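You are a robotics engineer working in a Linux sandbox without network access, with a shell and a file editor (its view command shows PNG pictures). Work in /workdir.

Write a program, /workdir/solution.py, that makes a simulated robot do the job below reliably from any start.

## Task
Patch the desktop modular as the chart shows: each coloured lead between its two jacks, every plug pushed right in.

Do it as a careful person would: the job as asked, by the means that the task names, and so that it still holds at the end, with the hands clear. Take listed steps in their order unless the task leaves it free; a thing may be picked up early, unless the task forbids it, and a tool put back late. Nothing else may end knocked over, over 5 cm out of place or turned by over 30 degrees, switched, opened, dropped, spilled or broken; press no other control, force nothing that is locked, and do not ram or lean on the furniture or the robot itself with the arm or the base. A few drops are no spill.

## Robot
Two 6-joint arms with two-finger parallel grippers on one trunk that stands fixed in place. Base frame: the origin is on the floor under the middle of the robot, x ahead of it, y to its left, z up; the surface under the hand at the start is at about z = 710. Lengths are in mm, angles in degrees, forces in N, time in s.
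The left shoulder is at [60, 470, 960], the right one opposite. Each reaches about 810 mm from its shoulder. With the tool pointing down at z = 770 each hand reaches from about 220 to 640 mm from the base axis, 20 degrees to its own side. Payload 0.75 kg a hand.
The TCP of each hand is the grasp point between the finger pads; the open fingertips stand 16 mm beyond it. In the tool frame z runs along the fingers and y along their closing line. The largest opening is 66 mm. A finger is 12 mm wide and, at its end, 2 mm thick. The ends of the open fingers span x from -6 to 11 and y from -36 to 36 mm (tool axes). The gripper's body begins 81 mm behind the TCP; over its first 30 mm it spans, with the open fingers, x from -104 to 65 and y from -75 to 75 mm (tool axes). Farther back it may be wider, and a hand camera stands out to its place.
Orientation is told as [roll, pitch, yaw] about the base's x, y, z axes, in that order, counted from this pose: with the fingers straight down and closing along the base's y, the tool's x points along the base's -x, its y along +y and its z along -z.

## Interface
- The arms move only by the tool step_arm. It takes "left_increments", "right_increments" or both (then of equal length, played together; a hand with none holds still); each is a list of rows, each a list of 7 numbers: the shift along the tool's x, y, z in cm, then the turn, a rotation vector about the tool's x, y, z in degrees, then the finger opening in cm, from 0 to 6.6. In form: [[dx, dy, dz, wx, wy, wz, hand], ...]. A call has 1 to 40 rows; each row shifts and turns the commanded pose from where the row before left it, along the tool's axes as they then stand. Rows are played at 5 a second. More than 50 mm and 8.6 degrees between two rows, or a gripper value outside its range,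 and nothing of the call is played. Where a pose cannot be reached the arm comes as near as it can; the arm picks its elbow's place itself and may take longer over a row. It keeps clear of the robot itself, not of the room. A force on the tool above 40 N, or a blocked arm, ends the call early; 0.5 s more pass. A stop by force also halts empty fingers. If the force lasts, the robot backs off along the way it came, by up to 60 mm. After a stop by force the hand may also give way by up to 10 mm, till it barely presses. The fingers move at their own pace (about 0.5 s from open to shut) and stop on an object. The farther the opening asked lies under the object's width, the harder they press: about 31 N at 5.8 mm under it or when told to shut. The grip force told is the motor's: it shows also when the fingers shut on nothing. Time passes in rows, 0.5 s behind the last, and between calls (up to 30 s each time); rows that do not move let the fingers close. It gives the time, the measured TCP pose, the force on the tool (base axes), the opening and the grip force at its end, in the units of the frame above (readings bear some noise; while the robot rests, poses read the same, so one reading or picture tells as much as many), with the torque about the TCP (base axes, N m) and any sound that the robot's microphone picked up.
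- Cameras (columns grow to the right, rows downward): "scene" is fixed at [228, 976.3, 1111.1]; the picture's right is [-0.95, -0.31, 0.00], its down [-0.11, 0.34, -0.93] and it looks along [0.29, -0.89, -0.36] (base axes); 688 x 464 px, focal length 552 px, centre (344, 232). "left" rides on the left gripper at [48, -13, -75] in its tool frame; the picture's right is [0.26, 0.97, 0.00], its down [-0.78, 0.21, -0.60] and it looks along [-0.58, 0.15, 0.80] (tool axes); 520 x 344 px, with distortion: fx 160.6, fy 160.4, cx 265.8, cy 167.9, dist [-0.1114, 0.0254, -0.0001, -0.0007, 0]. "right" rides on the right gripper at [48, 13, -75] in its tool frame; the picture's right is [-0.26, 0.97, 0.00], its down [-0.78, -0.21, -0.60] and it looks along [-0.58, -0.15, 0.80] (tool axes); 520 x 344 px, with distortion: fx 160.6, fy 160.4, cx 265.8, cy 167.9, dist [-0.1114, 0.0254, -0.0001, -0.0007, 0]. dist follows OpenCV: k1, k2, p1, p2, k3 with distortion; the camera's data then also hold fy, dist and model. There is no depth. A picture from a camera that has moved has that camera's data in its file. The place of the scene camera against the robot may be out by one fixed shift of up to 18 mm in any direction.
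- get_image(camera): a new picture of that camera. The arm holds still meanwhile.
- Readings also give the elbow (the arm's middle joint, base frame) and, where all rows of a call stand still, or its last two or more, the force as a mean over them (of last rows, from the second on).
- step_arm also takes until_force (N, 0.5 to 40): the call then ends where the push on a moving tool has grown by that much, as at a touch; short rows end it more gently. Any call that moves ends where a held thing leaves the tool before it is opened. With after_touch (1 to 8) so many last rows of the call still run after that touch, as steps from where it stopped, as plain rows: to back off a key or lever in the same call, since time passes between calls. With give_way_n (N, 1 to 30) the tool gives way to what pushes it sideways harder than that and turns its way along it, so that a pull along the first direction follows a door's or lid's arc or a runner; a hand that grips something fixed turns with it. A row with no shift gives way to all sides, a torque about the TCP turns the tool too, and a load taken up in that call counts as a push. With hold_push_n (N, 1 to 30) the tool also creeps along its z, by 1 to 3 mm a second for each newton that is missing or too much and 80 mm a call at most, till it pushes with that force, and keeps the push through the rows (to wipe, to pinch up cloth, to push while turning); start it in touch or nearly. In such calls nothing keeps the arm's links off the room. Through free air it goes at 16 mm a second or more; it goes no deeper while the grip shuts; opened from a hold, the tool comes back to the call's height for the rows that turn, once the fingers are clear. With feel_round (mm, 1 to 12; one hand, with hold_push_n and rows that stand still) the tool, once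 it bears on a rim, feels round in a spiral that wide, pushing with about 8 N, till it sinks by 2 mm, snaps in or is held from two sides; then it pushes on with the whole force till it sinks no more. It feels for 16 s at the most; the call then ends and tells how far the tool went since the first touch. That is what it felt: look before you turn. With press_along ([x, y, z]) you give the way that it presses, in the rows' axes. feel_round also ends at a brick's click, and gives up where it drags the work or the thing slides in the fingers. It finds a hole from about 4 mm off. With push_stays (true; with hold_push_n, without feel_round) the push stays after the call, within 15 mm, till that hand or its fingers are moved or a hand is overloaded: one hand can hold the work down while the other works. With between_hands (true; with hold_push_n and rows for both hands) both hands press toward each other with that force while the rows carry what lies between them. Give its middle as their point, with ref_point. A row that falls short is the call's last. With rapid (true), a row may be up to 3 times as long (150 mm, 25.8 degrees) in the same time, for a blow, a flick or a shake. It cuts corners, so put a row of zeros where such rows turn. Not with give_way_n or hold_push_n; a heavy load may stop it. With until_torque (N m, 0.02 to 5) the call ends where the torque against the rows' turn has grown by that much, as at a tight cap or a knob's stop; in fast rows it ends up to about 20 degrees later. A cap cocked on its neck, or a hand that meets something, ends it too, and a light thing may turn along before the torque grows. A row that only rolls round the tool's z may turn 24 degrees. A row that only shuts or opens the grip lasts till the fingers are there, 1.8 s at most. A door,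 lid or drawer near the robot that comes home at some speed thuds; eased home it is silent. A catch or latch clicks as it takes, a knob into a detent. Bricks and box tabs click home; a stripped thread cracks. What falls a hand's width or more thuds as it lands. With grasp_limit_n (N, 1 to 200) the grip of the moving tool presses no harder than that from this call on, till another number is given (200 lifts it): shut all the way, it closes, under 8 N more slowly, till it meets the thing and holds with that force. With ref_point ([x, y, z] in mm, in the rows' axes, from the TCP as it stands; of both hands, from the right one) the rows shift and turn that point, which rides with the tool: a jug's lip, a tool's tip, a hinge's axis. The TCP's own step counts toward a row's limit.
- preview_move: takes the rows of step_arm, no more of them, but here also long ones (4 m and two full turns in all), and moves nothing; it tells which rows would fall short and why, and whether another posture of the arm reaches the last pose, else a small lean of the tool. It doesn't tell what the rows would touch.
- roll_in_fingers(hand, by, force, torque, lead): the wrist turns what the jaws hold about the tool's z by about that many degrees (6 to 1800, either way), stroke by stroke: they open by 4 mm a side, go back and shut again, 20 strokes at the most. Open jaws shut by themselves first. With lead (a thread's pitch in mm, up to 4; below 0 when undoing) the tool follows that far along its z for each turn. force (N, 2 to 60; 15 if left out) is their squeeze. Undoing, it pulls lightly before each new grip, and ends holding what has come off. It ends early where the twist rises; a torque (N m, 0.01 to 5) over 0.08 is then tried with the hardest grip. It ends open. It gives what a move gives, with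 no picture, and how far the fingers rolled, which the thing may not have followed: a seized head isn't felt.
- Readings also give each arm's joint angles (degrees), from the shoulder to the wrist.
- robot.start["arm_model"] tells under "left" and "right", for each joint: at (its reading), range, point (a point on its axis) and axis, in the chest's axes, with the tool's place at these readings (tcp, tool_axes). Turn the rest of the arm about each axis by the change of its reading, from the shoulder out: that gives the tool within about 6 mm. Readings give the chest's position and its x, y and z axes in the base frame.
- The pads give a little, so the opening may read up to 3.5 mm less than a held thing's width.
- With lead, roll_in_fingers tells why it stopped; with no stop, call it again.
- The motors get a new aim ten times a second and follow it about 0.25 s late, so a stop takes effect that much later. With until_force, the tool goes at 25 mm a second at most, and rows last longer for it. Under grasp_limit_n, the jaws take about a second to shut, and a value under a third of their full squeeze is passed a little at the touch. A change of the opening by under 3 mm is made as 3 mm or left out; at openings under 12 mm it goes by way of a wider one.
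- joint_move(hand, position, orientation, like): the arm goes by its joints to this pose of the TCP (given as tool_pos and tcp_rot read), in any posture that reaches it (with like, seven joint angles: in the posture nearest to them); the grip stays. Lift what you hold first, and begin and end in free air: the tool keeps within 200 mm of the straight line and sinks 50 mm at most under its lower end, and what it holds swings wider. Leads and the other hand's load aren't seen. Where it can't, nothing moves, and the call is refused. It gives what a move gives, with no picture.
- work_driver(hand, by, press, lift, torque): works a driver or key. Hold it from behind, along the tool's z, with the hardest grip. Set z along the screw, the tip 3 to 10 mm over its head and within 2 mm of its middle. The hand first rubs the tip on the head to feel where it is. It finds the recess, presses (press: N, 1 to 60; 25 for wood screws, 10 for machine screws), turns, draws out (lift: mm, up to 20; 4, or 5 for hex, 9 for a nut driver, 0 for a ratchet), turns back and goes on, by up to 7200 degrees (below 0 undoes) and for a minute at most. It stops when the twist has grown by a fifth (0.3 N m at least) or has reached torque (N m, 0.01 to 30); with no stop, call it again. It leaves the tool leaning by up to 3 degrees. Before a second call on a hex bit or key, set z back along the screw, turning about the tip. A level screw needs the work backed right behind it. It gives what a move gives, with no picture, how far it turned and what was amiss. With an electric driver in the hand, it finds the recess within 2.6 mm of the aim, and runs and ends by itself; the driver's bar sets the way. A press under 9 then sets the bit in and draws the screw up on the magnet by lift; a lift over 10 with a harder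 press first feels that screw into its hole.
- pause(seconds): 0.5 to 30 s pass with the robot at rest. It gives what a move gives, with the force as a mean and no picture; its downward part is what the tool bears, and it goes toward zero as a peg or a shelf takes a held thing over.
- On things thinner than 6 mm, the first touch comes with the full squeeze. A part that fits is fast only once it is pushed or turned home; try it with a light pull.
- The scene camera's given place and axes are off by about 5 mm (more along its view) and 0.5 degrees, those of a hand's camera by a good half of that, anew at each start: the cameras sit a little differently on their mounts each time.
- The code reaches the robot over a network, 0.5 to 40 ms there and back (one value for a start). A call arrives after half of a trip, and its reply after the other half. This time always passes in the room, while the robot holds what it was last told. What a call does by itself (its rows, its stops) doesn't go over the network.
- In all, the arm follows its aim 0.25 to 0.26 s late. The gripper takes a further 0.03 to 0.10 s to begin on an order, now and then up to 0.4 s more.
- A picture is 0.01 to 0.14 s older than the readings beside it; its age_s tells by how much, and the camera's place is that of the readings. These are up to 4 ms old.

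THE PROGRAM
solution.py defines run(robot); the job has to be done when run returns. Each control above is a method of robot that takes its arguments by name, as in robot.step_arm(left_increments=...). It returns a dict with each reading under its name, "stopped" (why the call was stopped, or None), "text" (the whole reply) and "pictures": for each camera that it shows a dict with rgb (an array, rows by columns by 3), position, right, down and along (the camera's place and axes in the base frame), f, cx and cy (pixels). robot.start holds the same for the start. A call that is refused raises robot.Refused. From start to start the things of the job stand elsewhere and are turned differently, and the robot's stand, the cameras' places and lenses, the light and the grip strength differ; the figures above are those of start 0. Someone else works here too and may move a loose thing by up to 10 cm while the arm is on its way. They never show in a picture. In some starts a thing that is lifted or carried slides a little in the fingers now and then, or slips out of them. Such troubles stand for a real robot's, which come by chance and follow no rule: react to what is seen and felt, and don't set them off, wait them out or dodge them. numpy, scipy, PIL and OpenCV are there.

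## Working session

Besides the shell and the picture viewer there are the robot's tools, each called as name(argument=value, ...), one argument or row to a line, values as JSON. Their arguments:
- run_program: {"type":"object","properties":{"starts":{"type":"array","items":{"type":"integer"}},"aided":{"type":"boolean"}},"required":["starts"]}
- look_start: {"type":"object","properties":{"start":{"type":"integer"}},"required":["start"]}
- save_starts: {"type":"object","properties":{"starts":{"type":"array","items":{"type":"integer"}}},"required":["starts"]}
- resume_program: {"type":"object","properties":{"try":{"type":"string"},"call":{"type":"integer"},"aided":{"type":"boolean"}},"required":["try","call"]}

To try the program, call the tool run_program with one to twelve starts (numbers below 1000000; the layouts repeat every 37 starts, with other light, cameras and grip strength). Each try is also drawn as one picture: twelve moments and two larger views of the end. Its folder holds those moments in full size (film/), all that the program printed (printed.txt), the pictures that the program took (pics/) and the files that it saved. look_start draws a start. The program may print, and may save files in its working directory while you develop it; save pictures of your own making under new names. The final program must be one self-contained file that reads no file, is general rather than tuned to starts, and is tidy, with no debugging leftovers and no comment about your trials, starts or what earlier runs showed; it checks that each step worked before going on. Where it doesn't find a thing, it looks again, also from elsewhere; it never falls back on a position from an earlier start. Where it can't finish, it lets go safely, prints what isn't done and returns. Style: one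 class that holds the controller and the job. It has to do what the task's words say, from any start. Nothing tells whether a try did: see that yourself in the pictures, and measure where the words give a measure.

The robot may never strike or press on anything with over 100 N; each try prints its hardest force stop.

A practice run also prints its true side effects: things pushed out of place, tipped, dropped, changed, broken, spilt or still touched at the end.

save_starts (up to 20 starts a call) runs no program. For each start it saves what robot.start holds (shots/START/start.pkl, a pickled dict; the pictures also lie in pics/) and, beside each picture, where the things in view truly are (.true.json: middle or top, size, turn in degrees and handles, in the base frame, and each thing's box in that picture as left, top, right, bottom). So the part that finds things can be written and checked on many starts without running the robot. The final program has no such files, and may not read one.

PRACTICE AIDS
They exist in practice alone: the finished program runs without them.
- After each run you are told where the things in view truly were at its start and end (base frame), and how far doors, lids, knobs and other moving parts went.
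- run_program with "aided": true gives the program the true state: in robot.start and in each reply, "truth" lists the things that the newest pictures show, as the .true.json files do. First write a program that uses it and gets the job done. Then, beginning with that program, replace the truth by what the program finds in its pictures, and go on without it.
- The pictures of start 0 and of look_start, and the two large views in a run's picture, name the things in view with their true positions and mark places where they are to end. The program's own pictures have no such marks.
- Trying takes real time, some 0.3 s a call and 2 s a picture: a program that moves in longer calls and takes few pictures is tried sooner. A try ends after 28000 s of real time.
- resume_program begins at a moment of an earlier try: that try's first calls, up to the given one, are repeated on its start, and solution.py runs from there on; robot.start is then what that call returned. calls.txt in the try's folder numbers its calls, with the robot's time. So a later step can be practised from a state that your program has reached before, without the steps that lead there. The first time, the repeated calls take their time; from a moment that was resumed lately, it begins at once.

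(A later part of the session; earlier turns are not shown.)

```bash
cd /workdir && cat src/30_class.py
```

```text
class GiveUp(Exception):
    """A step could not be done."""


class Patcher:
    """Controller of both arms, and the job."""

    def __init__(self, robot):
        self.robot = robot
        self.sounds = []
        self.halted = self.disturbed = False
        self.hardest_push = self.snag_twist = 0.0
        self.take(robot.start)
        self.command = {}
        self.lags = {hand: np.array([WEIGHT_LAG - FRICTION_LAG, WEIGHT_LAG + FRICTION_LAG]) for hand in HANDS}
        self.grip = {hand: WIDE_OPEN for hand in HANDS}
        self.errors = {hand: np.zeros(12) for hand in HANDS}
        self.panel = np.array([410.0, 0.0, DESK_Z + CASE_HEIGHT, 0.0])
        self.ring_views = []
        self.chart = None
        self.white = {}
        self.held = {hand: None for hand in HANDS}
        self.parked = set()
        self.snagged = set()
        self.wiring = {}
        self.in_work = None
        self.standing = {}
        self.depths = {}
        self.missed = collections.Counter()
        self.seen_home = collections.Counter()
        self.seated = set()
        self.last_seen = {}
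        self.failed_picks = collections.defaultdict(list)
        self.setbacks = collections.Counter()

    # ---- Where the arms are

    def read_pose(self, hand):
        axes = Rotation.from_euler("xyz", self.reading[hand + "_tcp_rot"], degrees=True).as_matrix() @ TOOL_DOWN
        return np.array(self.reading[hand + "_tool_pos"], float), axes

    def take(self, reply):
        """Keep a reply. The joint angles are refined by the pose, which is read more finely."""
        self.reading = reply
        self.read_joints = {hand: posed(hand, np.delete(reply[hand + "_joint angles"], 2), *self.read_pose(hand))
                            for hand in HANDS}
        if reply.get("heard"):
            self.sounds.append(str(reply["heard"]))
            self.disturbed |= "pop" in self.sounds[-1]

    def joints(self, hand):
        return self.read_joints[hand] + self.errors[hand][:6]

    @staticmethod
    def corrected(hand, joints, offsets, position, axes):
        """A pose on the hand as read, moved to where the joint offsets put it."""
        read_tcp, read_axes = forward(hand, joints)
        true_tcp, true_axes = forward(hand, joints + offsets)
        change = true_axes @ read_axes.T
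        return true_tcp + change @ (position - read_tcp), change @ axes

    def pose(self, hand):
        return forward(hand, self.joints(hand))

    def point_of(self, hand, point):
        return tool_point(hand, self.joints(hand), point)

    def force(self, hand):
        return np.array(self.reading[hand + "_ft_force"], float)

    def opening(self, hand):
        return self.reading[hand + "_opening"]

    # ---- What stands in their way

    def to_panel(self, points):
        return (points - self.panel[:3]) @ about_z(self.panel[3])

    def from_panel(self, points):
        return points @ about_z(self.panel[3]).T + self.panel[:3]

    def jack_place(self, jack):
        return self.from_panel(JACK_PLACES[JACKS.index(jack)])

    def desk_z(self):
        return self.panel[2] - CASE_HEIGHT

    def chart_frame(self, x, y, yaw):
        return np.array([x, y, self.desk_z()]), about_z(yaw) @ about_y(CHART_LEAN - 90)

    def chart_distance(self, points):
        origin, axes = self.chart_frame(*(self.chart or (max(self.panel[0] + 140, 580), self.panel[1], 0)))
        spare = np.array([0, 0 if self.chart else 60, 0])
        return box_distance((points - origin) @ axes, CHART_LOW - spare, CHART_HIGH + spare)

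    def room_distance(self, points, but=None):
        """Distance of each point from the furniture, the modular, the chart and the plugs in all jacks but one."""
        local = self.to_panel(points)
        distances = [points[:, 2] - self.desk_z(), box_distance(points, STAND_LOW, STAND_HIGH), self.chart_distance(points),
                     box_distance(local, CASE_LOW, CASE_HIGH), post_distance(local, KNOB_PLACES, 13, 20),
                     self.plug_distance(points, but)]
        return np.min(distances, axis=0)

    def plug_distance(self, points, but=None, radius=BARREL_RADIUS, rise=0.0):
        """Distance of each point from the plugs in the jacks, or from a wider space for their cables."""
        jacks = [jack for jack in self.standing if jack != but]
        if not jacks:
            return np.full(len(points), 1000.0)
        heights = [PLUG_TIP - PLUG_BACK - self.depth_in(jack) + rise for jack in jacks]
        return post_distance(self.to_panel(points), JACK_PLACES[[JACKS.index(jack) for jack in jacks]], radius, heights)

    def depth_in(self, jack):
        return HOME if jack in self.seated else self.depths[jack]

    def clearance(self, hand, joints):
        """How far a hand and what it holds are from everything else."""
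        tcp, axes = forward(hand, joints)
        hold = self.held[hand]
        load = [hold.centre + PLUG_POINTS[:, None] * hold.axis] if hold else []
        points = np.concatenate([finger_points(self.grip[hand]), BODY_POINTS] + load)
        return self.room_distance(points @ axes.T + tcp).min()

    # ---- Moving

    def play(self, hand, poses, rest=0):
        """Move the commanded pose through some poses, a row for each; tell whether it went all the way."""
        self.parked.discard(hand)
        rows, (position, axes) = [], self.command[hand]
        for end in poses + poses[-1:] * rest:
            count = int(rows_needed((position, axes), end, 48, 8.2)) + 1
            twist = turn_vector(axes.T @ end[1]) / count
            for _ in range(count):
                rows.append(np.array([*(axes.T @ (end[0] - position) / count / 10), *twist, self.grip[hand] / 10]).tolist())
                axes = axes @ turn(twist)
            position, axes = end
        for first in range(0, len(rows), 40):
            self.take(self.robot.step_arm(**{hand + "_increments": rows[first:first + 40]}))
            self.halted = bool(self.reading["stopped"])
            if self.halted or "out of reach" in self.reading["text"]:
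                self.renew_command(hand)
                return False
        self.command[hand] = poses[-1]
        return True

    def renew_command(self, hand):
        """Make an arm hold where it is, so that its commanded pose is known."""
        if not self.swing_to(hand, self.joints(hand)):
            self.command[hand] = forward(hand, self.read_joints[hand] + self.lags[hand].mean(0))

    def set_grip(self, hand, opening, rest=2):
        self.grip[hand] = opening
        return self.play(hand, [self.command[hand]], rest)

    def lag(self, hand):
        return posed(hand, self.read_joints[hand], *self.command[hand]) - self.read_joints[hand]

    def strain(self, hand):
        """How far something holds the tool off its aim, beyond what weight and friction account for."""
        joints, lag = self.read_joints[hand], self.lag(hand)
        excess = lag - np.clip(lag, WEIGHT_LAG - FRICTION_LAG, WEIGHT_LAG + FRICTION_LAG)
        return length(forward(hand, joints + excess)[0] - forward(hand, joints)[0])

    def go(self, hand, way, stride=35.0, rest=0):
        """Follow some postures at an even pace, aiming each motor ahead by what its joint lags."""
        way = paced(hand, [self.joints(hand), *way], stride) - self.errors[hand][:6]
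        lag, aims = self.lag(hand), []
        for joints, change in zip(way[1:], np.diff(way, axis=0)):
            lag = np.where(np.abs(change) * (len(way) - 1) < 0.06, lag, np.choose(change > 0, self.lags[hand]))
            aims.append(forward(hand, joints + lag))
        return self.play(hand, aims, rest)

    def learn_lags(self, hand, before):
        """After a move through free air, note how far the three big joints lag when they turn down or up."""
        now, lags = self.read_joints[hand], self.lags[hand]
        lag, moved = self.lag(hand), np.abs(now - before) > 0.1
        up = np.where(moved, now > before, lag > lags.mean(0))
        miss = (lag - np.choose(up, lags)) * (moved | (lag < lags[0]) | (lag > lags[1])) * (np.arange(6) < 3)
        middle = np.clip(lags.mean(0) + 0.45 * miss, WEIGHT_LAG - 0.5 - FRICTION_LAG, WEIGHT_LAG + 0.5 + FRICTION_LAG)
        half = np.clip((lags[1] - lags[0]) / 2 + np.where(up, 0.1, -0.1) * miss, 0.7 * FRICTION_LAG, 1.3 * FRICTION_LAG)
        self.lags[hand] = np.array([middle - half, middle + half])

    def shift(self, hand, *changes, stride=15.0, rest=0):
        """Move the tool in straight lines without turning it."""
        way, (position, axes) = [self.joints(hand)], self.pose(hand)
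        for change in changes:
            count = int(length(change) / 15) + 1
            for _ in range(count):
                position = position + change / count
                way.append(posed(hand, way[-1], position, axes))
        return self.go(hand, way[1:], stride, rest)

    def relax(self, hand):
        """Stop pressing on anything."""
        return self.play(hand, [forward(hand, self.read_joints[hand] + self.lags[hand].mean(0))])

    def creep(self, hand, point, target, wrist=None, stride=8.0):
        """Move a point of the tool by the three big joints; the wrist, which moves in jerks, is left alone unless given."""
        goal = self.joints(hand)
        goal[3:] = goal[3:] if wrist is None else wrist
        return self.go(hand, [placed(hand, goal, target, point, 0.05)], stride)

    def guide(self, hand, point, target, wrist=None, tolerance=1.5):
        """Bring a point of the tool to a target in free air."""
        for attempt in range(4):
            before = self.read_joints[hand]
            moved = self.creep(hand, point, target, None if attempt else wrist)
            if not moved or length(self.force(hand)) > 28 or self.strain(hand) > 16:
                self.relax(hand)
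                return False
            self.learn_lags(hand, before)
            miss = length((target - self.point_of(hand, point)) * [1, 1, 0.5])
            if miss < tolerance:
                break
        return miss < tolerance + 3

    def lower(self, hand, point, aim, depths, lag):
        """Lower a point of the tool through some depths below an aim until it lags; gives the depth that it reached."""
        for depth in depths:
            now = self.point_of(hand, point)
            spot = aim if now[2] > aim[2] + 1 else now
            moved = self.creep(hand, point, np.array([*spot[:2], aim[2] - depth]), stride=3)
            reached = aim[2] - self.point_of(hand, point)[2]
            if not moved or depth - reached > lag:
                break
        return reached

    def pushing_aim(self, hand, point, goal, idle, down, side=(0, 0, 0)):
        """The command with which a point of the tool, at a nearby posture, pushes down (or up) and to a side with given forces.

        A deeper aim alone would push outward as well. The joints that need not move keep their idle lag.
        """
        lead = lead_per_newton(hand, goal, point)
        sense = np.clip((goal - self.joints(hand) + lead @ side) / 0.1, -1, 1)
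        sense[1] = np.copysign(1, down)
        lag = idle + np.abs(sense) * (np.choose(sense > 0, self.lags[hand]) - idle)
        return forward(hand, goal - self.errors[hand][:6] + lag + lead @ (side - down * UP))

    def wrist_for(self, hand, point, target, axes):
        """The wrist angles that the arm needs to have the tool's axes so when a point of it is at a target."""
        return posed(hand, self.joints(hand), target - axes @ point, axes)[3:]

    def swing_to(self, hand, joints):
        """Go to a nearby posture by the joints."""
        joints = joints - self.errors[hand][:6] + self.lags[hand].mean(0)
        position, axes = forward(hand, joints)
        with warnings.catch_warnings():
            warnings.simplefilter("ignore")
            angles = Rotation.from_matrix(axes @ TOOL_DOWN).as_euler("xyz", degrees=True)
        try:
            self.take(self.robot.joint_move(hand=hand, position=position.tolist(), orientation=angles.tolist(),
                                            like=np.insert(joints, 2, 0).tolist()))
        except self.robot.Refused:
            return False
        self.command[hand] = self.read_pose(hand) if self.reading["stopped"] else (position, axes)
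        return not self.reading["stopped"]

    def way_over(self, hand, start, goal, level, back):
        """Postures that take the TCP up to a level, straight across as the wrist turns evenly, and down."""
        ends = [forward(hand, joints)[0] for joints in (start, goal)]
        tops = [end + max(level - end[2], 0) * UP for end in ends]
        count = int(max(2, np.ceil(np.abs((goal - start) / [7, 7, 7, 14, 10, 18]).max())))
        return [placed(hand, start + (goal - start) * share,
                       tops[0] + (tops[1] - tops[0]) * share - [back * np.sin(np.pi * share), 0, 0])
                for share in np.linspace(0, 1, count + 1)]

    def follow(self, hand, way):
        """Follow some postures through free air. Where a cable may catch, go in stretches, and turn back if one does."""
        stride = 25 if self.held[hand] else 35
        way = paced(hand, [self.joints(hand), *way], stride / 3)
        places = np.array([forward(hand, joints)[0] for joints in way])
        from_plugs = self.plug_distance(places[:1])[0] < 120
        done = 0
        while done < len(way) - 1:
            wary = self.standing and (self.held[hand] or from_plugs and length(places[done] - places[0]) < 250)
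            beyond = np.nonzero(length(places[done:-3] - places[done]) > 80)[0]
            end = done + beyond[0] if wary and len(beyond) else len(way) - 1
            went = self.go(hand, way[done + 1:end + 1], stride, rest=2 * (end == len(way) - 1))
            if self.halted or wary and self.strain(hand) > 16:
                self.snagged.add(hand)
                self.disturbed = True
                self.snag_twist = np.array(self.reading[hand + "_ft_torque"]) @ self.pose(hand)[1][:, 2]
                self.go(hand, way[np.abs(way - self.joints(hand)).sum(1).argmin()::-1], stride)
                return False
            if not went:
                return False
            done = end
        return True

    def travel(self, hand, goal, margin=45.0):
        """Go to a posture through free air, by the lowest way that keeps a margin. A snagged plug is not carried far."""
        for attempt in range(3):
            start = self.joints(hand)
            if hand in self.snagged and self.held[hand] and length(forward(hand, goal)[0] - self.pose(hand)[0]) > 60:
                return False
            ways = [self.way_over(hand, start, goal, level, back)
                    for level, back in ((0, 0), (860, 0), (900, 0), (900, 50), (940, 0), (950, 70), (1000, 40), (1060, 80))]
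            rooms = [min(margin + 20 * attempt, *(self.clearance(hand, joints) for joints in way)) for way in ways]
            if max(rooms) < 10:
                return False
            went = self.follow(hand, ways[int(np.argmax(rooms))] + [goal])
            if went and (np.abs(self.joints(hand) - goal).max() < 8 or self.swing_to(hand, goal)):
                return True
            if hand in self.snagged and not self.held[hand]:
                self.shake_off(hand, np.copysign(75, self.snag_twist) * (-1) ** attempt)
        return False

    def shake_off(self, hand, roll):
        """Roll an empty hand so that a cable which hangs on it slides off, and draw it back."""
        start = self.joints(hand)
        tcp, axes = forward(hand, start)
        for share, rise in itertools.product((1, 0.7, 0.4), (0, 25, 50)):
            rolled = placed(hand, start + [0, 0, 0, 0, 0, -share * roll * SIDE[hand]], tcp + rise * UP)
            back = [placed(hand, rolled, tcp + rise * UP + step * unit(UP - axes[:, 2])) for step in (40, 80, 120)]
            way = [(start + rolled) / 2, rolled, *back]
            if abs(rolled[5]) < 172 and min(self.clearance(hand, joints) for joints in way) > 12:
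                if self.follow(hand, way[:2]):
                    self.follow(hand, back)
                break
        self.snagged.discard(hand)

    # ---- Looking

    def place_camera(self, view, errors):
        tcp, axes = view.tool = self.corrected(view.hand, view.joints, errors[:6], *view.read_tool)
        view.position, view.axes = tcp + axes @ (view.mount[0] + errors[6:9]), axes @ view.mount[1] @ turn(errors[9:])

    def picture(self, hand):
        """A picture from a hand's camera, with its true place and the part that the fingers leave free."""
        shot = self.robot.get_image(camera=hand)["pictures"][hand]
        u, _, v = np.linalg.svd(np.array([shot["right"], shot["down"], shot["along"]], float).T)
        tcp, axes = self.read_pose(hand)
        view = SimpleNamespace(hand=hand, rgb=np.asarray(shot["rgb"], np.float32), joints=self.read_joints[hand],
                               read_tool=(tcp, axes), mount=((shot["position"] - tcp) @ axes, axes.T @ u @ v),
                               focal=np.array([shot["f"], shot.get("fy", shot["f"])]),
                               centre=np.array([shot["cx"], shot["cy"]]),
                               distortion=np.array(shot.get("dist", np.zeros(5)), float))
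        self.place_camera(view, self.errors[hand])
        view.free = self.free_of_fingers(view, self.opening(hand))
        return view

    @staticmethod
    def free_of_fingers(view, opening):
        hidden = np.zeros(view.rgb.shape[:2], np.uint8)
        tcp, axes = view.tool
        for flip in (np.eye(3), MIRROR):
            for z in range(16, -70, -4):
                corners = np.concatenate([finger_section(opening, z), finger_section(opening, z - 4)])
                if z < -42:
                    corners = np.concatenate([corners, corners + [2, 22, 0], corners + [2, 45, 0]])
                pixels = np.clip(project(view, corners @ flip @ axes.T + tcp), -2000, 2000)
                cv2.fillConvexPoly(hidden, cv2.convexHull(pixels.astype(np.int32)), 1)
        return 1 - cv2.dilate(hidden, np.ones((9, 9))).astype(np.float32)

    def look_posture(self, hand, eye, target, spins, margin=45.0):
        """A posture with the camera at the eye and the target in the free part of its picture."""
        sight = np.array([-0.12, 0.1 * SIDE[hand], 1.0])
        now = self.joints(hand)
        for spin in spins:
            axes = about_z(spin) @ TOOL_DOWN
            axes = swing(axes @ sight, target - eye) @ axes
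            found = [q for q in inverse(hand, eye - axes @ camera_place(hand), axes)
                     if self.clearance(hand, q) > margin]
            if found:
                return min(found, key=lambda q: np.abs(q - now).sum())
        return None

    def look(self, hand, eye, target, spin=0.0, margin=45.0):
        """Take a picture of a target from about that eye; None if the hand can't get there."""
        self.park(OTHER[hand])
        eye, target = np.array(eye, float), np.array(target, float)
        inward = unit((SHOULDER * [1, -SIDE[hand], 1] - eye) * [1, 1, 0])
        for back in (0, 30, 60, 100, 150):
            posture = self.look_posture(hand, eye + back * (inward + 0.3 * UP), target,
                                        [spin + more for more in (0, 20, -20, 45, -45)], margin)
            if posture is not None and self.travel(hand, posture):
                return self.picture(hand)
        return None

    def park(self, hand):
        home = np.array([330.0, 430.0 * SIDE[hand], 990.0])
        if hand not in self.parked and self.travel(hand, min(inverse(hand, home, TOOL_DOWN), key=lambda q: abs(q[3]))):
            self.parked.add(hand)

    # ---- The panel, and the arms' errors

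    def match_rings(self, view, reach):
        """Match the jacks to the rings of a picture, within a reach of where they are expected."""
        self.place_camera(view, self.errors[view.hand])
        expected = self.from_panel(JACK_PLACES)
        rings = find_rings(view, expected.min(0) - reach - 60, expected.max(0) + reach + 30, self.panel[2])
        view.jacks, view.pixels = [], np.zeros((0, 2))
        if len(rings):
            bare = self.from_panel(BEFORE_JACKS)
            jacks, matches, view.shift = match_grid(expected[:, :2], bare[:, :2], rings[:, :2], reach)
            view.jacks, view.pixels = jacks, project(view, rings[matches])
        return len(view.jacks)

    def ring_misses(self, view):
        self.place_camera(view, self.errors[view.hand])
        return project(view, self.from_panel(JACK_PLACES[view.jacks])) - view.pixels

    def adjust(self):
        """Fit the panel's place and both arms' errors to all rings seen so far."""
        def misses(values):
            self.panel, self.errors = values[:4], {"left": values[4:16], "right": values[16:]}
            priors = [self.errors[hand] / ERROR_SIZE for hand in HANDS] + [[(self.panel[2] - DESK_Z - CASE_HEIGHT) / 3]]
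            return np.concatenate(priors + [self.ring_misses(view).ravel() / 0.5 for view in self.ring_views])

        values = np.concatenate([self.panel, self.errors["left"], self.errors["right"]])
        for leniency in (10, 1):
            values = least_squares(misses, values, loss="soft_l1", f_scale=leniency, max_nfev=12, ftol=1e-4).x
        misses(values)

    def learn_from(self, view):
        """Add the rings of a picture to the fit, unless they disagree with the others."""
        before = self.panel, self.errors
        self.ring_views.append(view)
        self.adjust()
        if (self.match_rings(view, 4) >= 5 and np.all(np.abs(self.errors[view.hand]) < 5 * ERROR_SIZE)
                and all(np.median(length(self.ring_misses(seen))) < 1.0 for seen in self.ring_views)):
            return True
        self.ring_views.pop()
        self.panel, self.errors = before
        return False

    def find_panel(self, hand, offsets):
        """Look for the whole field of jacks with one hand. A fit to any part of it serves to straighten the picture."""
        panel, errors, views = self.panel, self.errors, self.ring_views
        for x, y in offsets:
            target = panel[:3] + [x, y * SIDE[hand], 0]
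            view = self.look(hand, target + [-60, 70 * SIDE[hand], 290], target)
            if view and self.match_rings(view, 100 if views else 250) >= 8:
                self.panel, self.ring_views = panel if views else panel + [*view.shift, 0, 0], views + [view]
                self.adjust()
                self.ring_views = list(views)
                if self.match_rings(view, 100) >= 16 and self.learn_from(view):
                    return True
                self.panel, self.errors = panel, errors
        return False

    def refind_panel(self, hand):
        """Find the modular anew, by its dark top and then by its rings, in case it has been moved."""
        for y in (60, -20, 140):
            target = self.panel[:3] + [10, y * SIDE[hand], 0]
            view = self.look(hand, target + [-50, 50 * SIDE[hand], 250], target)
            if view and self.fit_panel(view):
                return True
        return False

    def fit_panel(self, view):
        grey = (np.clip(1.5 - 2 * length(self.tints(view)) / length(WOOD), -0.5, 0.5)
                - (view.rgb.mean(-1) > np.median(view.rgb))).astype(np.float32) * view.free
        spots = level_grid((-110, -230), (165, 235), 0, 9).reshape(-1, 3)
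        inside = np.clip(-box_distance(spots[:, :2], PANEL_LOW, PANEL_HIGH) / 6, -1, 1)

        def on_panels(places, points):
            cos, sin = np.cos(np.radians(places[:, 2:])), np.sin(np.radians(places[:, 2:]))
            return np.stack([places[:, :1] + points[:, 0] * cos - points[:, 1] * sin,
                             places[:, 1:2] + points[:, 0] * sin + points[:, 1] * cos, self.panel[2] + 0 * points[:, 0] * cos], -1)

        def score(places):
            return pick_up(grey + 0.5 * view.free, project(view, on_panels(places, spots))) @ inside

        before = self.panel
        places = block(np.arange(-120, 121, 15), np.arange(-120, 121, 15), (-16, -8, 0, 8, 16)) + before[[0, 1, 3]]
        place = climb(score, places[score(places).argmax()], (8, 8, 4))[0]
        self.panel = np.insert(place, 2, before[2])
        if self.match_rings(view, 14) < 4:
            self.panel = before
            return False
        place = least_squares(lambda place: (project(view, on_panels(place[None], JACK_PLACES[view.jacks])[0]) - view.pixels).ravel(),
                              place, loss="soft_l1").x
        self.panel = np.insert(place, 2, before[2])
        if np.abs(self.panel - before).max() < 2.5 and abs(place[2] - before[3]) < 0.8:
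            self.panel = before
        return True

    def calibrate(self, hand):
        """Look at the jacks from all sorts of postures to learn the errors of an arm."""
        side = np.array([1, SIDE[hand], 1])
        offsets = itertools.cycle([(x, y) for y in (0, -90, 90) for x in (20, 80, -40)])
        before = self.panel, self.errors, self.ring_views
        for _ in range(4):
            self.panel, self.errors, self.ring_views = *before[:2], list(before[2])
            if not self.find_panel(hand, itertools.islice(offsets, 9)):
                continue
            for eye, y, spin in [((-60, 90, 250), 30, -20), ((-20, 60, 190), 40, 45), ((-150, 110, 170), 60, 0),
                                 ((-110, 230, 170), 70, -60), ((20, 200, 190), 80, -110), ((-50, 110, 180), 90, -170),
                                 ((-130, 20, 190), 20, 170), ((-70, 170, 170), 90, 100)]:
                view = self.look(hand, self.from_panel(side * eye), self.from_panel(side * [0, y, 0]), spin * SIDE[hand])
                for reach in (14, 34) if view else ():
                    if self.match_rings(view, reach) >= 6 and self.learn_from(view):
                        break
            views = [view for view in self.ring_views if view.hand == hand and self.match_rings(view, 4) >= 5]
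            if len(views) >= 6 and np.sum(np.bincount(np.concatenate([view.jacks for view in views])) >= 2) >= 15:
                self.ring_views = before[2] + views
                self.adjust()
                self.white[hand] = self.panel_tint(views)
                return
        raise GiveUp(f"the {hand} arm could not be calibrated on the modular's jacks")

    def panel_tint(self, views):
        """The tint that a camera gives to the grey panel."""
        spots = self.from_panel(level_grid((-50, -170), (50, 170), 0, 4).reshape(-1, 3))
        seen = np.concatenate([pick_up(view.rgb, project(view, spots))[pick_up(view.free, project(view, spots)) > 0.99]
                               for view in views])
        return np.median(tint(seen), axis=0)

    def tints(self, view):
        return tint(cv2.GaussianBlur(view.rgb, (0, 0), 0.6)) - self.white[view.hand]

    # ---- The chart

    def chart_places(self, views):
        """Yield places where the chart may stand, going by its printed dots, the likeliest first."""
        maps = []
        for view in views:
            dark = -np.log(view.rgb.min(-1) + 30)
            paper = cv2.morphologyEx(dark, cv2.MORPH_OPEN, np.ones((15, 15)))
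            dots = cv2.GaussianBlur(dark - paper, (0, 0), 1.5)
            maps.append((dots - cv2.GaussianBlur(dots, (0, 0), 6)) * view.free)

        def score(places):
            yaw = np.radians(places[:, 2:])
            sheet = CHART_DOTS @ about_y(CHART_LEAN - 90).T
            dots = np.stack([places[:, :1] + sheet[:, 0] * np.cos(yaw) - sheet[:, 1] * np.sin(yaw),
                             places[:, 1:2] + sheet[:, 0] * np.sin(yaw) + sheet[:, 1] * np.cos(yaw),
                             self.desk_z() + sheet[:, 2] + 0 * yaw], -1)
            return sum(np.minimum(pick_up(dotted, project(view, dots)), 0.4).mean(1) for view, dotted in zip(views, maps))

        places = block(np.arange(120, 400, 5) + self.panel[0], np.arange(-150, 151, 5) + self.panel[1], range(-12, 13, 3))
        scores = np.concatenate([score(some) for some in np.array_split(places, 10)])
        for _ in range(4):
            place = climb(score, places[scores.argmax()], (3, 3, 1.5))[0]
            scores[length((places - places[scores.argmax()])[:, :2]) < 25] = -np.inf
            yield tuple(place)

    def chart_wiring(self, views, place):
        """The jacks that the chart marks with each colour."""
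        origin, axes = self.chart_frame(*place)
        spots = (CHART_DOTS[:len(JACKS), None] + block((-3, 0, 3), (-3, 0, 3), (0,))) @ axes.T + origin
        seen = np.array([pick_up(view.free, project(view, spots)).min(1) > 0.99 for view in views])
        tints = np.array([pick_up(self.tints(view), project(view, spots)).mean(1) for view in views])
        tints = (tints * seen[..., None]).sum(0) / np.maximum(seen.sum(0), 1)[:, None]
        wiring = {}
        for jack, value in zip(JACKS, tints):
            if length(value) > 0.25:
                wiring.setdefault(max(COLOURS, key=lambda name: unit(COLOURS[name]) @ value), []).append(jack)
        return wiring if seen.any(0).all() and wiring and all(len(pair) == 2 for pair in wiring.values()) else None

    def read_chart(self):
        views = []
        for hand, y, z in [(hand, y, z) for y, z in ((30, 860), (-60, 890), (90, 840)) for hand in HANDS[::-1]]:
            y = self.panel[1] + y * SIDE[hand]
            view = self.look(hand, [440, y + 30 * SIDE[hand], 1010], [740, y, z])
            views += [view] if view else []
            for place in self.chart_places(views) if view and len(views) >= 2 else ():
                wiring = self.chart_wiring(views, place)
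                if wiring:
                    self.chart = place
                    return wiring
        raise GiveUp("the chart could not be read")
```

```bash
cd /workdir && cat dev_all.py dev_cfg.py mk.sh && cat dev_wrap.py
```

```text
def run(robot):
    global T0
    b = Dev(robot); T0 = time.time()
    try: b.patch(); b.finish()
    except TimeoutError: print('dev cap')
    except Exception: LOG.append(traceback.format_exc()); print(traceback.format_exc()[-300:])
    print('seated', len(b.seated), 'moves', len(b.states), 'setbacks', sum(b.setbacks.values()), 'real', round(time.time() - T0)); b.dump()
    if FINALE: finale(b); b.dump()
LIMIT = 6000; FINALE = True; MOVES = 60; HOIST_COST = -5
#!/bin/bash
cd /workdir; cat src/*.py > job.py
if [ -n "$1" ]; then cat job.py dev_wrap.py "$@" > solution.py; else cp job.py solution.py; fi
python3 -c "import solution"


# ---------------- dev wrapper
import pickle, time, traceback, copy, resource
T0 = time.time(); LIMIT = 2700; MOVES = 45
np.set_printoptions(suppress=True, linewidth=250, precision=1)
LOG = []
class Spy:
    def __init__(s, robot): s.r = robot; s.n = 0; s.start = robot.start; s.Refused = robot.Refused; s.truth = None; s.calls = []
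    def __getattr__(s, name):
        def f(**kw):
            try: out = getattr(s.r, name)(**kw)
            except s.Refused as e: LOG.append(f'{s.n}    REFUSED {name} {np.array(kw.get("position", 0))} {np.array(kw.get("like", 0))} {str(e)[:160]}'); raise
            s.n += 1
            if name == 'get_image': s.truth = out.get('truth')
            else:
                s.calls.append((s.n, name, {k: v for k, v in out.items() if k not in ('pictures', 'truth', 'text')}))
                if out['stopped'] or 'out of reach' in out['text']: LOG.append(f'{s.n}    STOP {name} {str(out["stopped"] or out["text"][out["text"].index("out of reach"):].split(chr(10))[0])[:200]!r}')
                if out.get('heard'): LOG.append(f'{s.n}    heard {out["heard"]}')
            return out
        return f
def brief(x):
    if isinstance(x, (float, np.floating)): return f'{x:.2f}'
    if isinstance(x, np.ndarray): return str(x) if x.ndim < 2 else 'R'
    if isinstance(x, SimpleNamespace):
        if hasattr(x, 'focal'): return f'view{x.n}'
        if hasattr(x, 'hoist'): return f'{brief(x.grasp)} to {x.jack}{" HOIST" if x.hoist else ""}'
        if hasattr(x, 'hold'): return f'grasp({x.hand} tilt {x.hold.values[0]:.0f} {x.jack or (x.lean, brief(x.plug))} m {x.merit:.1f})'
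        if hasattr(x, 'edges'): return f'hold({x.values} p {x.paint:.2f} m {getattr(x, "metal", 9):.2f} e {x.edges:.2f})'
        if hasattr(x, 'parts'): return f'plug({x.centre.round()} yaw {x.values[3]:.0f} pitch {x.values[4]:.0f} s {x.score:.2f})'
        return 'ns'
    if isinstance(x, (list, tuple)) and not all(isinstance(y, int) for y in x): return '(' + ', '.join(map(brief, x)) + ')'
    return str(x)
class Dev(Patcher):
    def __init__(s, robot):
        s.views = []; s.tag = ''; s.states = {}
        super().__init__(Spy(robot))
    def picture(s, hand):
        v = super().picture(hand); v.n = s.robot.n; v.truth = s.robot.truth; v.tag = s.tag; v.open = s.opening(hand); v.hold = s.held[hand]; v.standing = dict(s.standing); v.seated = set(s.seated); s.views.append(v)
        for old in s.views[-9:-8]:
            keep = any(old is r for r in s.ring_views)
            for k in ('cues', 'contrasts') + (() if keep else ('rgb', 'free')): vars(old).pop(k, None)
        return v
    def play(s, hand, poses, rest=0):
        r = super().play(hand, poses, rest)
        if s.robot.calls: s.robot.calls[-1] += ((hand, posed(hand, s.read_joints[hand], *s.command[hand]) - s.read_joints[hand], s.lags[hand].copy(), s.tag),)
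        return r
    def plan_move(s, colour):
        s.states[s.robot.n] = copy.deepcopy({k: v for k, v in vars(s).items() if k not in ('robot', 'views', 'states', 'ring_views', 'reading', 'read_joints', 'aim')})
        LOG.append(f'{s.robot.n} ==== {colour}  t {time.time() - T0:.0f} cpu {time.process_time():.0f} rss {resource.getrusage(0).ru_maxrss // 1000}'); s.dump(False)
        if time.time() - T0 > LIMIT or len(s.states) > MOVES: raise TimeoutError('dev cap')
        return super().plan_move(colour)
    def dump(s, full=True):
        open('log.txt', 'w').write('\n'.join(LOG) + '\n')
        if not full: return
        V = [{k: x for k, x in vars(v).items() if k in ('hand','joints','read_tool','focal','centre','distortion','mount','position','axes','tool','n','truth','tag','open','jacks','pixels','colour','hold','standing','seated','mouth')} for v in s.views]
        pickle.dump(dict(views=V, panel=s.panel, errors=s.errors, chart=s.chart, white=s.white, calls=s.robot.calls, states=s.states), open('log.pkl', 'wb'))
def trace(name, only_false=False, show=lambda s, a: ''):
    inner = getattr(Dev, name, None)
    if inner is None: return
    def f(s, *a, **k):
        old = s.tag
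        if not only_false: s.tag = name
        r = inner(s, *a, **k); s.tag = old
        if not (only_false and r): LOG.append(f'{s.robot.n}  {name} {show(s, a)} -> {brief(r)}')
        return r
    setattr(Dev, name, f)
def tr(s, a):
    if a and len(a) == 3 and s.robot.truth and isinstance(a[1], tuple): return str(a[1]) + str([(t['centre'][2], t.get('tilt')) for t in s.robot.truth if t['name'].endswith('plug') and length((s.jack_place(a[1]) - t['centre'])[:2]) < 20]).replace('.0', '')
    c = s.views[-1].colour if s.views and hasattr(s.views[-1], 'colour') else '?'
    return str([(t['centre'], t.get('tilt')) for t in s.robot.truth if t['name'] == c + ' patch plug']).replace('.0', '') if s.robot.truth else ''
for n in ('take_loose', 'take_standing', 'grip_standing', 'read_chart', 'clear_mouth', 'lead_order', 'inspect'): trace(n)
trace('lay_down', show=lambda s, a: brief(s.last_seen[a[1]]))
trace('survey', show=lambda s, a: {k: [p[:2].round().tolist() for p in v] for k, v in s.last_seen.items()})
for n in ('find_plugs', 'measure_standing'): trace(n, show=tr)
trace('plan_move'); trace('enter_jack', show=lambda s, a: f'{a[1]} q {s.joints(a[0]).round()}')
trace('calibrate', show=lambda s, a: f'{s.panel} {s.errors[a[0]]} {len(s.ring_views)}')
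trace('close_on', show=lambda s, a: f'{s.opening(a[0])} ' + (f'tilt {s.held[a[0]].values[0]:.1f} pad {s.held[a[0]].pad}' if s.held[a[0]] else ''))
trace('measure_hold', show=lambda s, a: f'open {s.opening(a[0])}')
def local(s, h, d): return d @ about_z(heading(s.pose(h)[1][:, 2]))
trace('lower', show=lambda s, a: f'at {local(s, a[0], s.point_of(a[0], a[1]) - getattr(s, "aim", a[2]) if s.held[a[0]] else s.point_of(a[0], a[1]) - a[2])} F {s.force(a[0])}')
_fh = Dev.find_hole
def fh(s, hand, aim):
    s.aim = aim; v = s.views[-1]; LOG.append(f'{s.robot.n}  ring {len(getattr(v, "jacks", []))} {aim - min((s.jack_place(j) for j in JACKS), key=lambda p: length(p - aim))}')
    r = _fh(s, hand, aim); del s.aim; return r
Dev.find_hole = fh
trace('sight_jack_', show=lambda s, a: f'{len(a[0].jacks)} off {brief(s.ring_offset(a[0], a[1]))} #')
trace('ring_offset_', show=lambda s, a: f'{len(a[0].jacks)}')
_slide, _play = Dev.slide, Dev.play
def play(s, hand, poses, rest=0):
    r = _play(s, hand, poses, rest)
    if s.tag == 'slide':
        h = s.held[hand]; d = local(s, hand, s.point_of(hand, h.centre + h.axis * ((h.pad - h.centre) @ h.axis)) - s.mouth)
        s.steps.append(f'{s.mouth[2] - s.point_of(hand, s.tip_of(hand))[2]:.0f}{"~" if len(poses) > 1 else ":"}{s.down:.0f}({d[0]:.1f},{d[1]:.1f})')
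    return r
_pa = Dev.pushing_aim
def pa(s, hand, point, goal, idle, down, side=(0, 0, 0)): s.down = down; return _pa(s, hand, point, goal, idle, down, side)
def slide(s, hand, mouth, depth, limit):
    s.mouth, s.steps, old, s.tag = mouth, [], s.tag, 'slide'; r = _slide(s, hand, mouth, depth, limit); s.tag = old
    LOG.append(f'{s.robot.n}  slide {depth:.0f} ' + ' '.join(s.steps) + (' SNAP' if s.heard("snap") else '' if r > -99 else ' ASTRAY')); return r
Dev.play, Dev.slide, Dev.pushing_aim = play, slide, pa
_touch = Dev.touch
def touch(s, hand, point, spot):
    r = _touch(s, hand, point, spot); LOG.append(f'{s.robot.n}  T {local(s, hand, r - getattr(s, "aim", spot))}'); return r
Dev.touch = touch
trace('is_caught', show=lambda s, a: '%.1f/%.1f' % s.wiggle); trace('hoist', show=lambda s, a: brief(s.last_seen.get(a[1])) + str(s.snagged or '')); trace('follow', True, lambda s, a: f'{a[0]} at {s.pose(a[0])[0].round()} snag {s.snagged} open {s.opening(a[0])}'); trace('deliver'); trace('forget', show=lambda s, a: a[0])
_strain = Dev.strain
def strain(s, hand):
    r = _strain(s, hand)
    if r > 12: LOG.append(f'{s.robot.n}  strain {r:.0f} F {s.force(hand).round()}')
    return r
Dev.strain = strain
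def spy(s, hand, jack, mouth):
    if SPY: old, s.tag = s.tag, 'spy'; v = s.picture(hand); v.mouth = mouth; s.tag = old
Dev.spy = spy; SPY = True
trace('refind_panel', show=lambda s, a: f'{s.panel}'); trace('inspect_hold'); trace('hover', True)
trace('travel', True, lambda s, a: f'{a[0]} {s.joints(a[0]).round()} to {a[1].round()}')
trace('swing_to', show=lambda s, a: f'{a[0]} to {a[1].round()}')
trace('guide', True, lambda s, a: f'miss {a[2] - s.point_of(a[0], a[1])} F {s.force(a[0])} q {s.joints(a[0]).round()}')
def finale(b):
    if b.robot.truth is None: return
    T = {}
    try:
        for h in HANDS:
            for eye, y in (((-120, 90, 280), 40), ((-170, 130, 190), 90), ((-170, 20, 190), 30), ((-10, 100, 230), 90), ((-60, 280, 190), 100)):
                b.tag = 'end'; v = b.look(h, b.from_panel(np.array(eye) * [1, SIDE[h], 1]), b.from_panel(np.array([0, y*SIDE[h], 0])))
                for t in (v.truth if v else []):
                    if t['name'].endswith('plug'): T[t['name'], round(t['centre'][0]/15), round(t['centre'][1]/15)] = t
            b.park(h)
        ok = set()
        for t in T.values():
            j = min(JACKS, key=lambda j: length(b.jack_place(j) - t['centre'])); c = t['name'].split()[0]
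            if j in b.wiring.get(c, []) and t['centre'][2] <= 755 and t['tilt'] < 6: ok.add(j)
            else: LOG.append(f'BAD {c} {j} {t["centre"]} {t["tilt"]}')
        print('TRUE OK', len(ok), 'of 12'); LOG.append(f'TRUE OK {len(ok)} believed {len(b.seated)}')
    except Exception: LOG.append(traceback.format_exc())
```

```bash
cd /workdir && python3 lg.py 032_start44 | cut -c1-260
```

```text
P[484,66,743,-2] 
63 pur: R45 [567,-229 y6] m1.2>51HOIST C46,0 C45,-0 hoist[501,-295] T-2 s8:4 s12:4 W1.3/22.0 =51 
98 pur: R33 [495,-300 y-51] m1.2>42 C41,-1 C41,-0 inspect_hold T-2 s4:4 T-5 s10:2 s12:5 push30:16SNAP =42 
148 pur: R36 51 m1.5>51 M12@0.7/12 push30:10SNAP 
166 yel: L45 [544,331 y-22] m1.3>01HOIST C46,-1 C46,-0 hoist[512,386] T-1,-2 s1:1 T-0,-3 s9:1 s16:6 W1.2/22.0 =01 
223 yel: L45 [532,323 y3] m1.4>10 C45,0 T-3 s11:4 s14:1 push31:8SNAP =10 
261 yel: L36 01 m1.6>01 M18@0.9/17 push31:9SNAP 
280 gre: R45 [603,-285 y3] m1.2>52HOIST C47,0 C46,-0 hoist[501,-295] T-2 s8:3 s12:2 W0.8/22.0 =52 
324 gre: R33 [474,-273 y-50] m0.9>40 C35,1 T-4 s9:1 s18~8 W0.7/20.6 =40 
361 gre: L36 52 m1.3>02 M12@0.7/12 pull-1:-7 forget (5, 2) -> None T-2,-4 s7:1 s14:7 push30:13SNAP =02 
406 gre: R54 40 m1.4>40 M19@0.9/17 push35:13SNAP 
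430 ora: L33 [632,401 y59] m0.9>00HOIST C34,-1 C35,-0 hoist[512,386] T-4 s7:1 s12:4 W2.0/16.5 =00 
473 ora: L40 [477,352 y48] m1.3>32 C45,-1 T-6 s10:1 s13:1 W1.8/22.0 =32 
508 ora: L36 00 m1.4>52 M15@0.7/12 pull-2:-7 forget (0, 0) -> None T-3 s10:5 s12:3 W0.3/22.0 =52 
543 ora: R36 52 m1.6>50 M10@0.8/9 pull-0:-1 forget (5, 2) -> None T-2 s9:4 s17~9 push31~20SNAP =50 
583 ora: L36 32 m1.6>32 M11@0.9/11 push30:11SNAP 
609 red: R45 [626,-395 y-46] m1.4>52HOIST take_looseFAIL 
625 red: R40 [635,-370 y-21] m1.3>52HOIST C42,1 C41,1 hoist[501,-295] T-3 s9:3 s12:1 W1.5/18.3 =52 
662 red: R33 [472,-270 y-45] m1.2>12 C34,1 T-1 guideFAIL(-1,-4,-8) enterFAIL C34,1 inspect_hold T-2 s7:4 s16~7 W0.4/25.0 =12 
726 red: L36 52 m1.2>30 M13@0.8 pull-1:-7 forget (5, 2) -> None T-3 s11:5 s12:1 push32:21SNAP =30 
773 red: L36 12 m1.6>12 M15@0.8 width14.4 push26~22 W0.2/22.0 
798 red: L36 12 m1.6>12 M27@0.7 FORCE width14.1 push30~26 W0.3/22.0 
822 red: L36 12 m1.5>12 M26@0.9/26 width13.7 gripFAIL take_standingFAIL 
836 red: L54 12 m1.3>12 M27@0.8/25 push29:22 W0.5/8.8 
857 red: L36 12 m1.2>12 M28@0.8 width14.1 push30~28 W0.4/22.0 
880 red: L36 12 m1.2>12 M27@0.7 width14.1 gripFAIL take_standingFAIL 
890 red: L36 12 m1.1>12 M25@0.8/26 FORCE push29:28 W0.8/11.4 
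915 red: L36 12 m1.0>12 M27@0.8 FORCE push34:28 W0.8/22.0 
942 blu: L45 [627,482 y13] m1.1>00HOIST C47,0 C48,1 hoist[512,386] T-2 s2:1 T-2,-1,-3,-1,-1,-1,-1 enterFAIL C47,1 inspect_hold T-2 s9:4 s17~8 W1.0/11.8 =00 
1031 blu: L36 00 m0.9>00HOIST M18@0.7/17 pull-8:-6 forget (0, 0) -> None C38,1 hoist[512,386] T-4 s7:1 s13:3 W1.1/17.4 =00 
1081 blu: L36 00 m0.8>00HOIST M11@0.5/12 pull2:-2 forget (0, 0) -> None C38,-0 hoist[512,386] T-3 s7:1 s12:3 W1.3/11.8 =00 
1124 blu: L33 [541,324 y19] m1.1>22 C40,0 C40,0 inspect_hold T-3 s8:1 s13:2 W1.0/22.0 =22 
1161 blu: L54 00 m0.7>31 M13@0.9/11 pull1:-2 forget (0, 0) -> None T-3 s9:5 s12:1 push27:17 W0.6/20.2 =31 
1204 blu: L36 22 m1.6>22 M13@0.9/13 push30:10SNAP 
1225 blu: R54 31 m0.6>31 M26@0.8/26 strain14 guideFAIL(4,-4,-0) gripFAIL 
1240 blu: L54 31 m0.6>31 M27@0.6/26 guideFAIL(0,-9,2) STOP:nd): the held thing left the tool; the commanded pose i gripFAIL 
1256 blu: L46 31 m0.5>31 M26@0.5/26 guideFAIL(11,-0,0) gripFAIL 
1267 blu: L46 31 m0.5>31 M23@0.1/26 STOP:nd): the held thing left the tool; the commanded pose i guideFAIL(11,-3,1) gripFAIL 
1277 blu: R54 31 m0.2>31 M27@0.7/26 push31~9SNAP 
1299 red: L36 12 m0.8>12 M26@0.8 width14.1 pull19:-25 take_standingFAIL 
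1320 red: L36 12 m0.8>12 M20@0.7 width14.1 FORCE push30:29 W1.1/22.0 
1346 red: L54 12 m0.7>12 strain12 refind[467,48,745,-4]T strain17 guideFAIL(2,11,-10) gripFAIL 
1359 red: L54 12 m0.7>12 refind[467,48,745,-4]T M26@0.9 push29~28 W0.4/11.5 
1389 red: L54 12 m0.6>12 M27@0.7 strain14 strain15 strain15 guideFAIL(4,5,-1) gripFAIL take_standingFAIL 
1400 red: L36 12 m0.6>12 M26@0.8 push29~29 W0.5/22.0 
1424 red: L36 12 m0.4>12 M25@0.8 push27~27 W0.3/22.0 
1445 red: L36 12 m0.4>12 M27@0.7 width13.3 FORCE pull17~-14 take_standingFAIL 
1460 red: L54 12 m0.3>12 M23@0.8 strain14 strain16 guideFAIL(-6,-3,-3) gripFAIL 
1470 red: L54 12 m0.3>12 M21@0.9 FORCE push30:28 W1.2/11.3 
1494 red: L54 12 m0.2>12 M28@0.8 strain12 strain13 strain22 guideFAIL(-10,-14,-5) gripFAIL 
1506 red: L36 12 m0.2>12 M27@0.7 width14.1 push35:23 W0.1/22.0 
1532 red: L54 12 m0.1>12 M26@0.9 strain14 strain28 guideFAIL(8,17,-8) gripFAIL take_standingFAIL 
1545 red: L36 12 m-0.0>12 M28@0.9 width14.4 FORCE push30~30 W0.8/22.0 
1572 red: 
TRUE OK 10 believed 11
```

```bash
cd /workdir && for s in 37 39 40 42 50 53 60; do echo "== $s"; python3 lg.py 032_start$s | grep -E "push[-0-9]+[:~][-0-9]+ " | cut -c1-230; done
```

```text
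== 37
782 blu: L46 00 m1.0>22 strain17 SNAG[393,58,867] M19@0.9/18 pull3:-3 forget (0, 0) -> None T-3 s10:1 s13:1 push29~22 W0.7/19.7 =22 
851 blu: L54 22 m1.5>22 M26@0.9/25 push30~25 W0.2/22.0 
== 39
232 pur: R45 [623,-430 y-39] m1.4>42 C46,-0 T-1,-2,-2,-2,-2,-2,-2,-3 enterFAIL C28,-1 inspect_hold T-3 s9:3 s12:8 push16~22 W0.4/22.0 =42 
896 red: L36 12 m1.6>12 M15@0.9 OOR push24~13 W0.8/20.5 
1077 blu: R54 31 m0.7>31 refind[416,-50,745,4]T M15@0.5/10 strain14 strain13 width13.2 push23:21 W0.7/22.0 
== 40
606 gre: R54 40 m1.2>40 M11@0.7/11 FORCE push11:1 W1.9/22.0 
793 blu: L36 00 m1.2>22 M16@0.3/17 pull-2:-3 forget (0, 0) -> None T1,-2 s8:1 s13:2 push26~22 W-0.1/22.0 =22 
863 blu: L36 22 m1.6>22 M27@0.8/26 push29~26 W0.4/22.0 
914 blu: L54 22 m1.4>22 M16@0.8/15 push31~30 W0.2/22.0 
1106 red: L36 12 m1.6>12 M14@0.8 push28~21 W-0.0/22.0 
== 42
91 yel: L40 [503,270 y38] m1.3>10 C43,-1 T-3 s4:1 T-6 s9:1 s16~8 push18~22 W0.9/22.0 =10 
425 gre: R54 40 m1.3>40 M16@0.5/15 push29:17 W0.3/22.0 
1533 blu: R54 52 m1.4>31 OOR M12@0.7/13 pull-2:-2 forget (5, 2) -> None T-2 s9:1 s17~10 push27:18 W0.2/22.0 =31 
== 50
93 pur: R33 [423,-337 y-51] m1.0>42 C33,0 T-2 s10:3 s13:3 push20~20 W0.8/22.0 =42 
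639 gre: R36 52 m1.5>02 M9@0.7/12 pull-0:-1 forget (5, 2) -> None T-6 s10:1 s13:5 OOR push20~15 W0.3/24.3 =02 
679 gre: R54 40 m1.2>40 M12@0.6/11 push27:17 W0.6/19.5 
== 53
90 pur: R40 [487,-241 y-6 r10] m0.7>42 C42,1(p0.8 m0.5 e0.9) C43,1 inspect_hold T-2,-3 s8:3 s13:4 push27~21 W1.3/19.9 =42 
164 pur: R54 42 m1.5>42 M26@0.8/26 push29~26 W0.4/16.2 
187 pur: R36 42 m1.5>42 M27@0.8/26 pull0:-10 forget (4, 2) -> None C30,-1 inspect_hold T0 clear_mouth T-1,-2 s9:3 s12:6 push27:23 W0.6/22.0 =42 
251 pur: R54 42 m1.5>42 M26@0.7/26 width13.0 push30:27 W0.6/8.4 
279 pur: L36 42 m1.5>42 M27@0.8/26 OOR push29~23 W0.5/22.0 
1217 red: R54 52 m1.6>30 M19@0.9 pull-3:-7 forget (5, 2) -> None C50,-2 inspect_hold T-0,-4 s6:3 s11:9 push18:21 W0.4/22.0 =30 
== 60
323 yel: L33 [437,225 y31] m1.2>10 C35,1 T-1,0,0,-2 s9:2 s14~10 push20~22 W0.6/22.0 =10 
697 red: R54 50 m1.2>12 M11@0.9 pull3:-1 forget (5, 0) -> None T-3 s9:2 s16:7 push26:17 W0.1/22.0 =12 
757 red: L54 12 m1.6>12 M26@0.8 push29~25 W0.7/20.1 
801 red: R54 12 m1.5>12 M21@0.8 push30~27 W0.1/22.0 
827 red: R46 12 m1.3>12 M26@0.8 push31:29 W0.0/22.0 
1233 blu: L45 [560,67,723 y2] m-0.1>22 C43,0 T-3 s9:1 s15:6 OOR push26~19 W0.6/22.0 =22 
1284 blu: R54 31 m0.8>31 M7@0.3/9 push25:17 W0.3/22.0 
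1326 blu: R54 31 m0.7>31 M20@0.5/20 strain12 strain15 strain15 width13.0 push37:12 W0.9/21.8 
1386 blu: R54 31 m0.3>31 M22@0.7/25 strain16 width13.0 push28~19SNAP M30@0.7/30 M25@0.4/30 M28@0.7 M34@0.6/30 M23@0.6/30 M32@0.8/30 M23@0.4 M30@0.8/30 M26@0.4/30 M30@0.8/30 M35@0.8/30 M31@0.8/30 M26@0.6/30 M30@0.9/30 M28@0.7 M23@0
```

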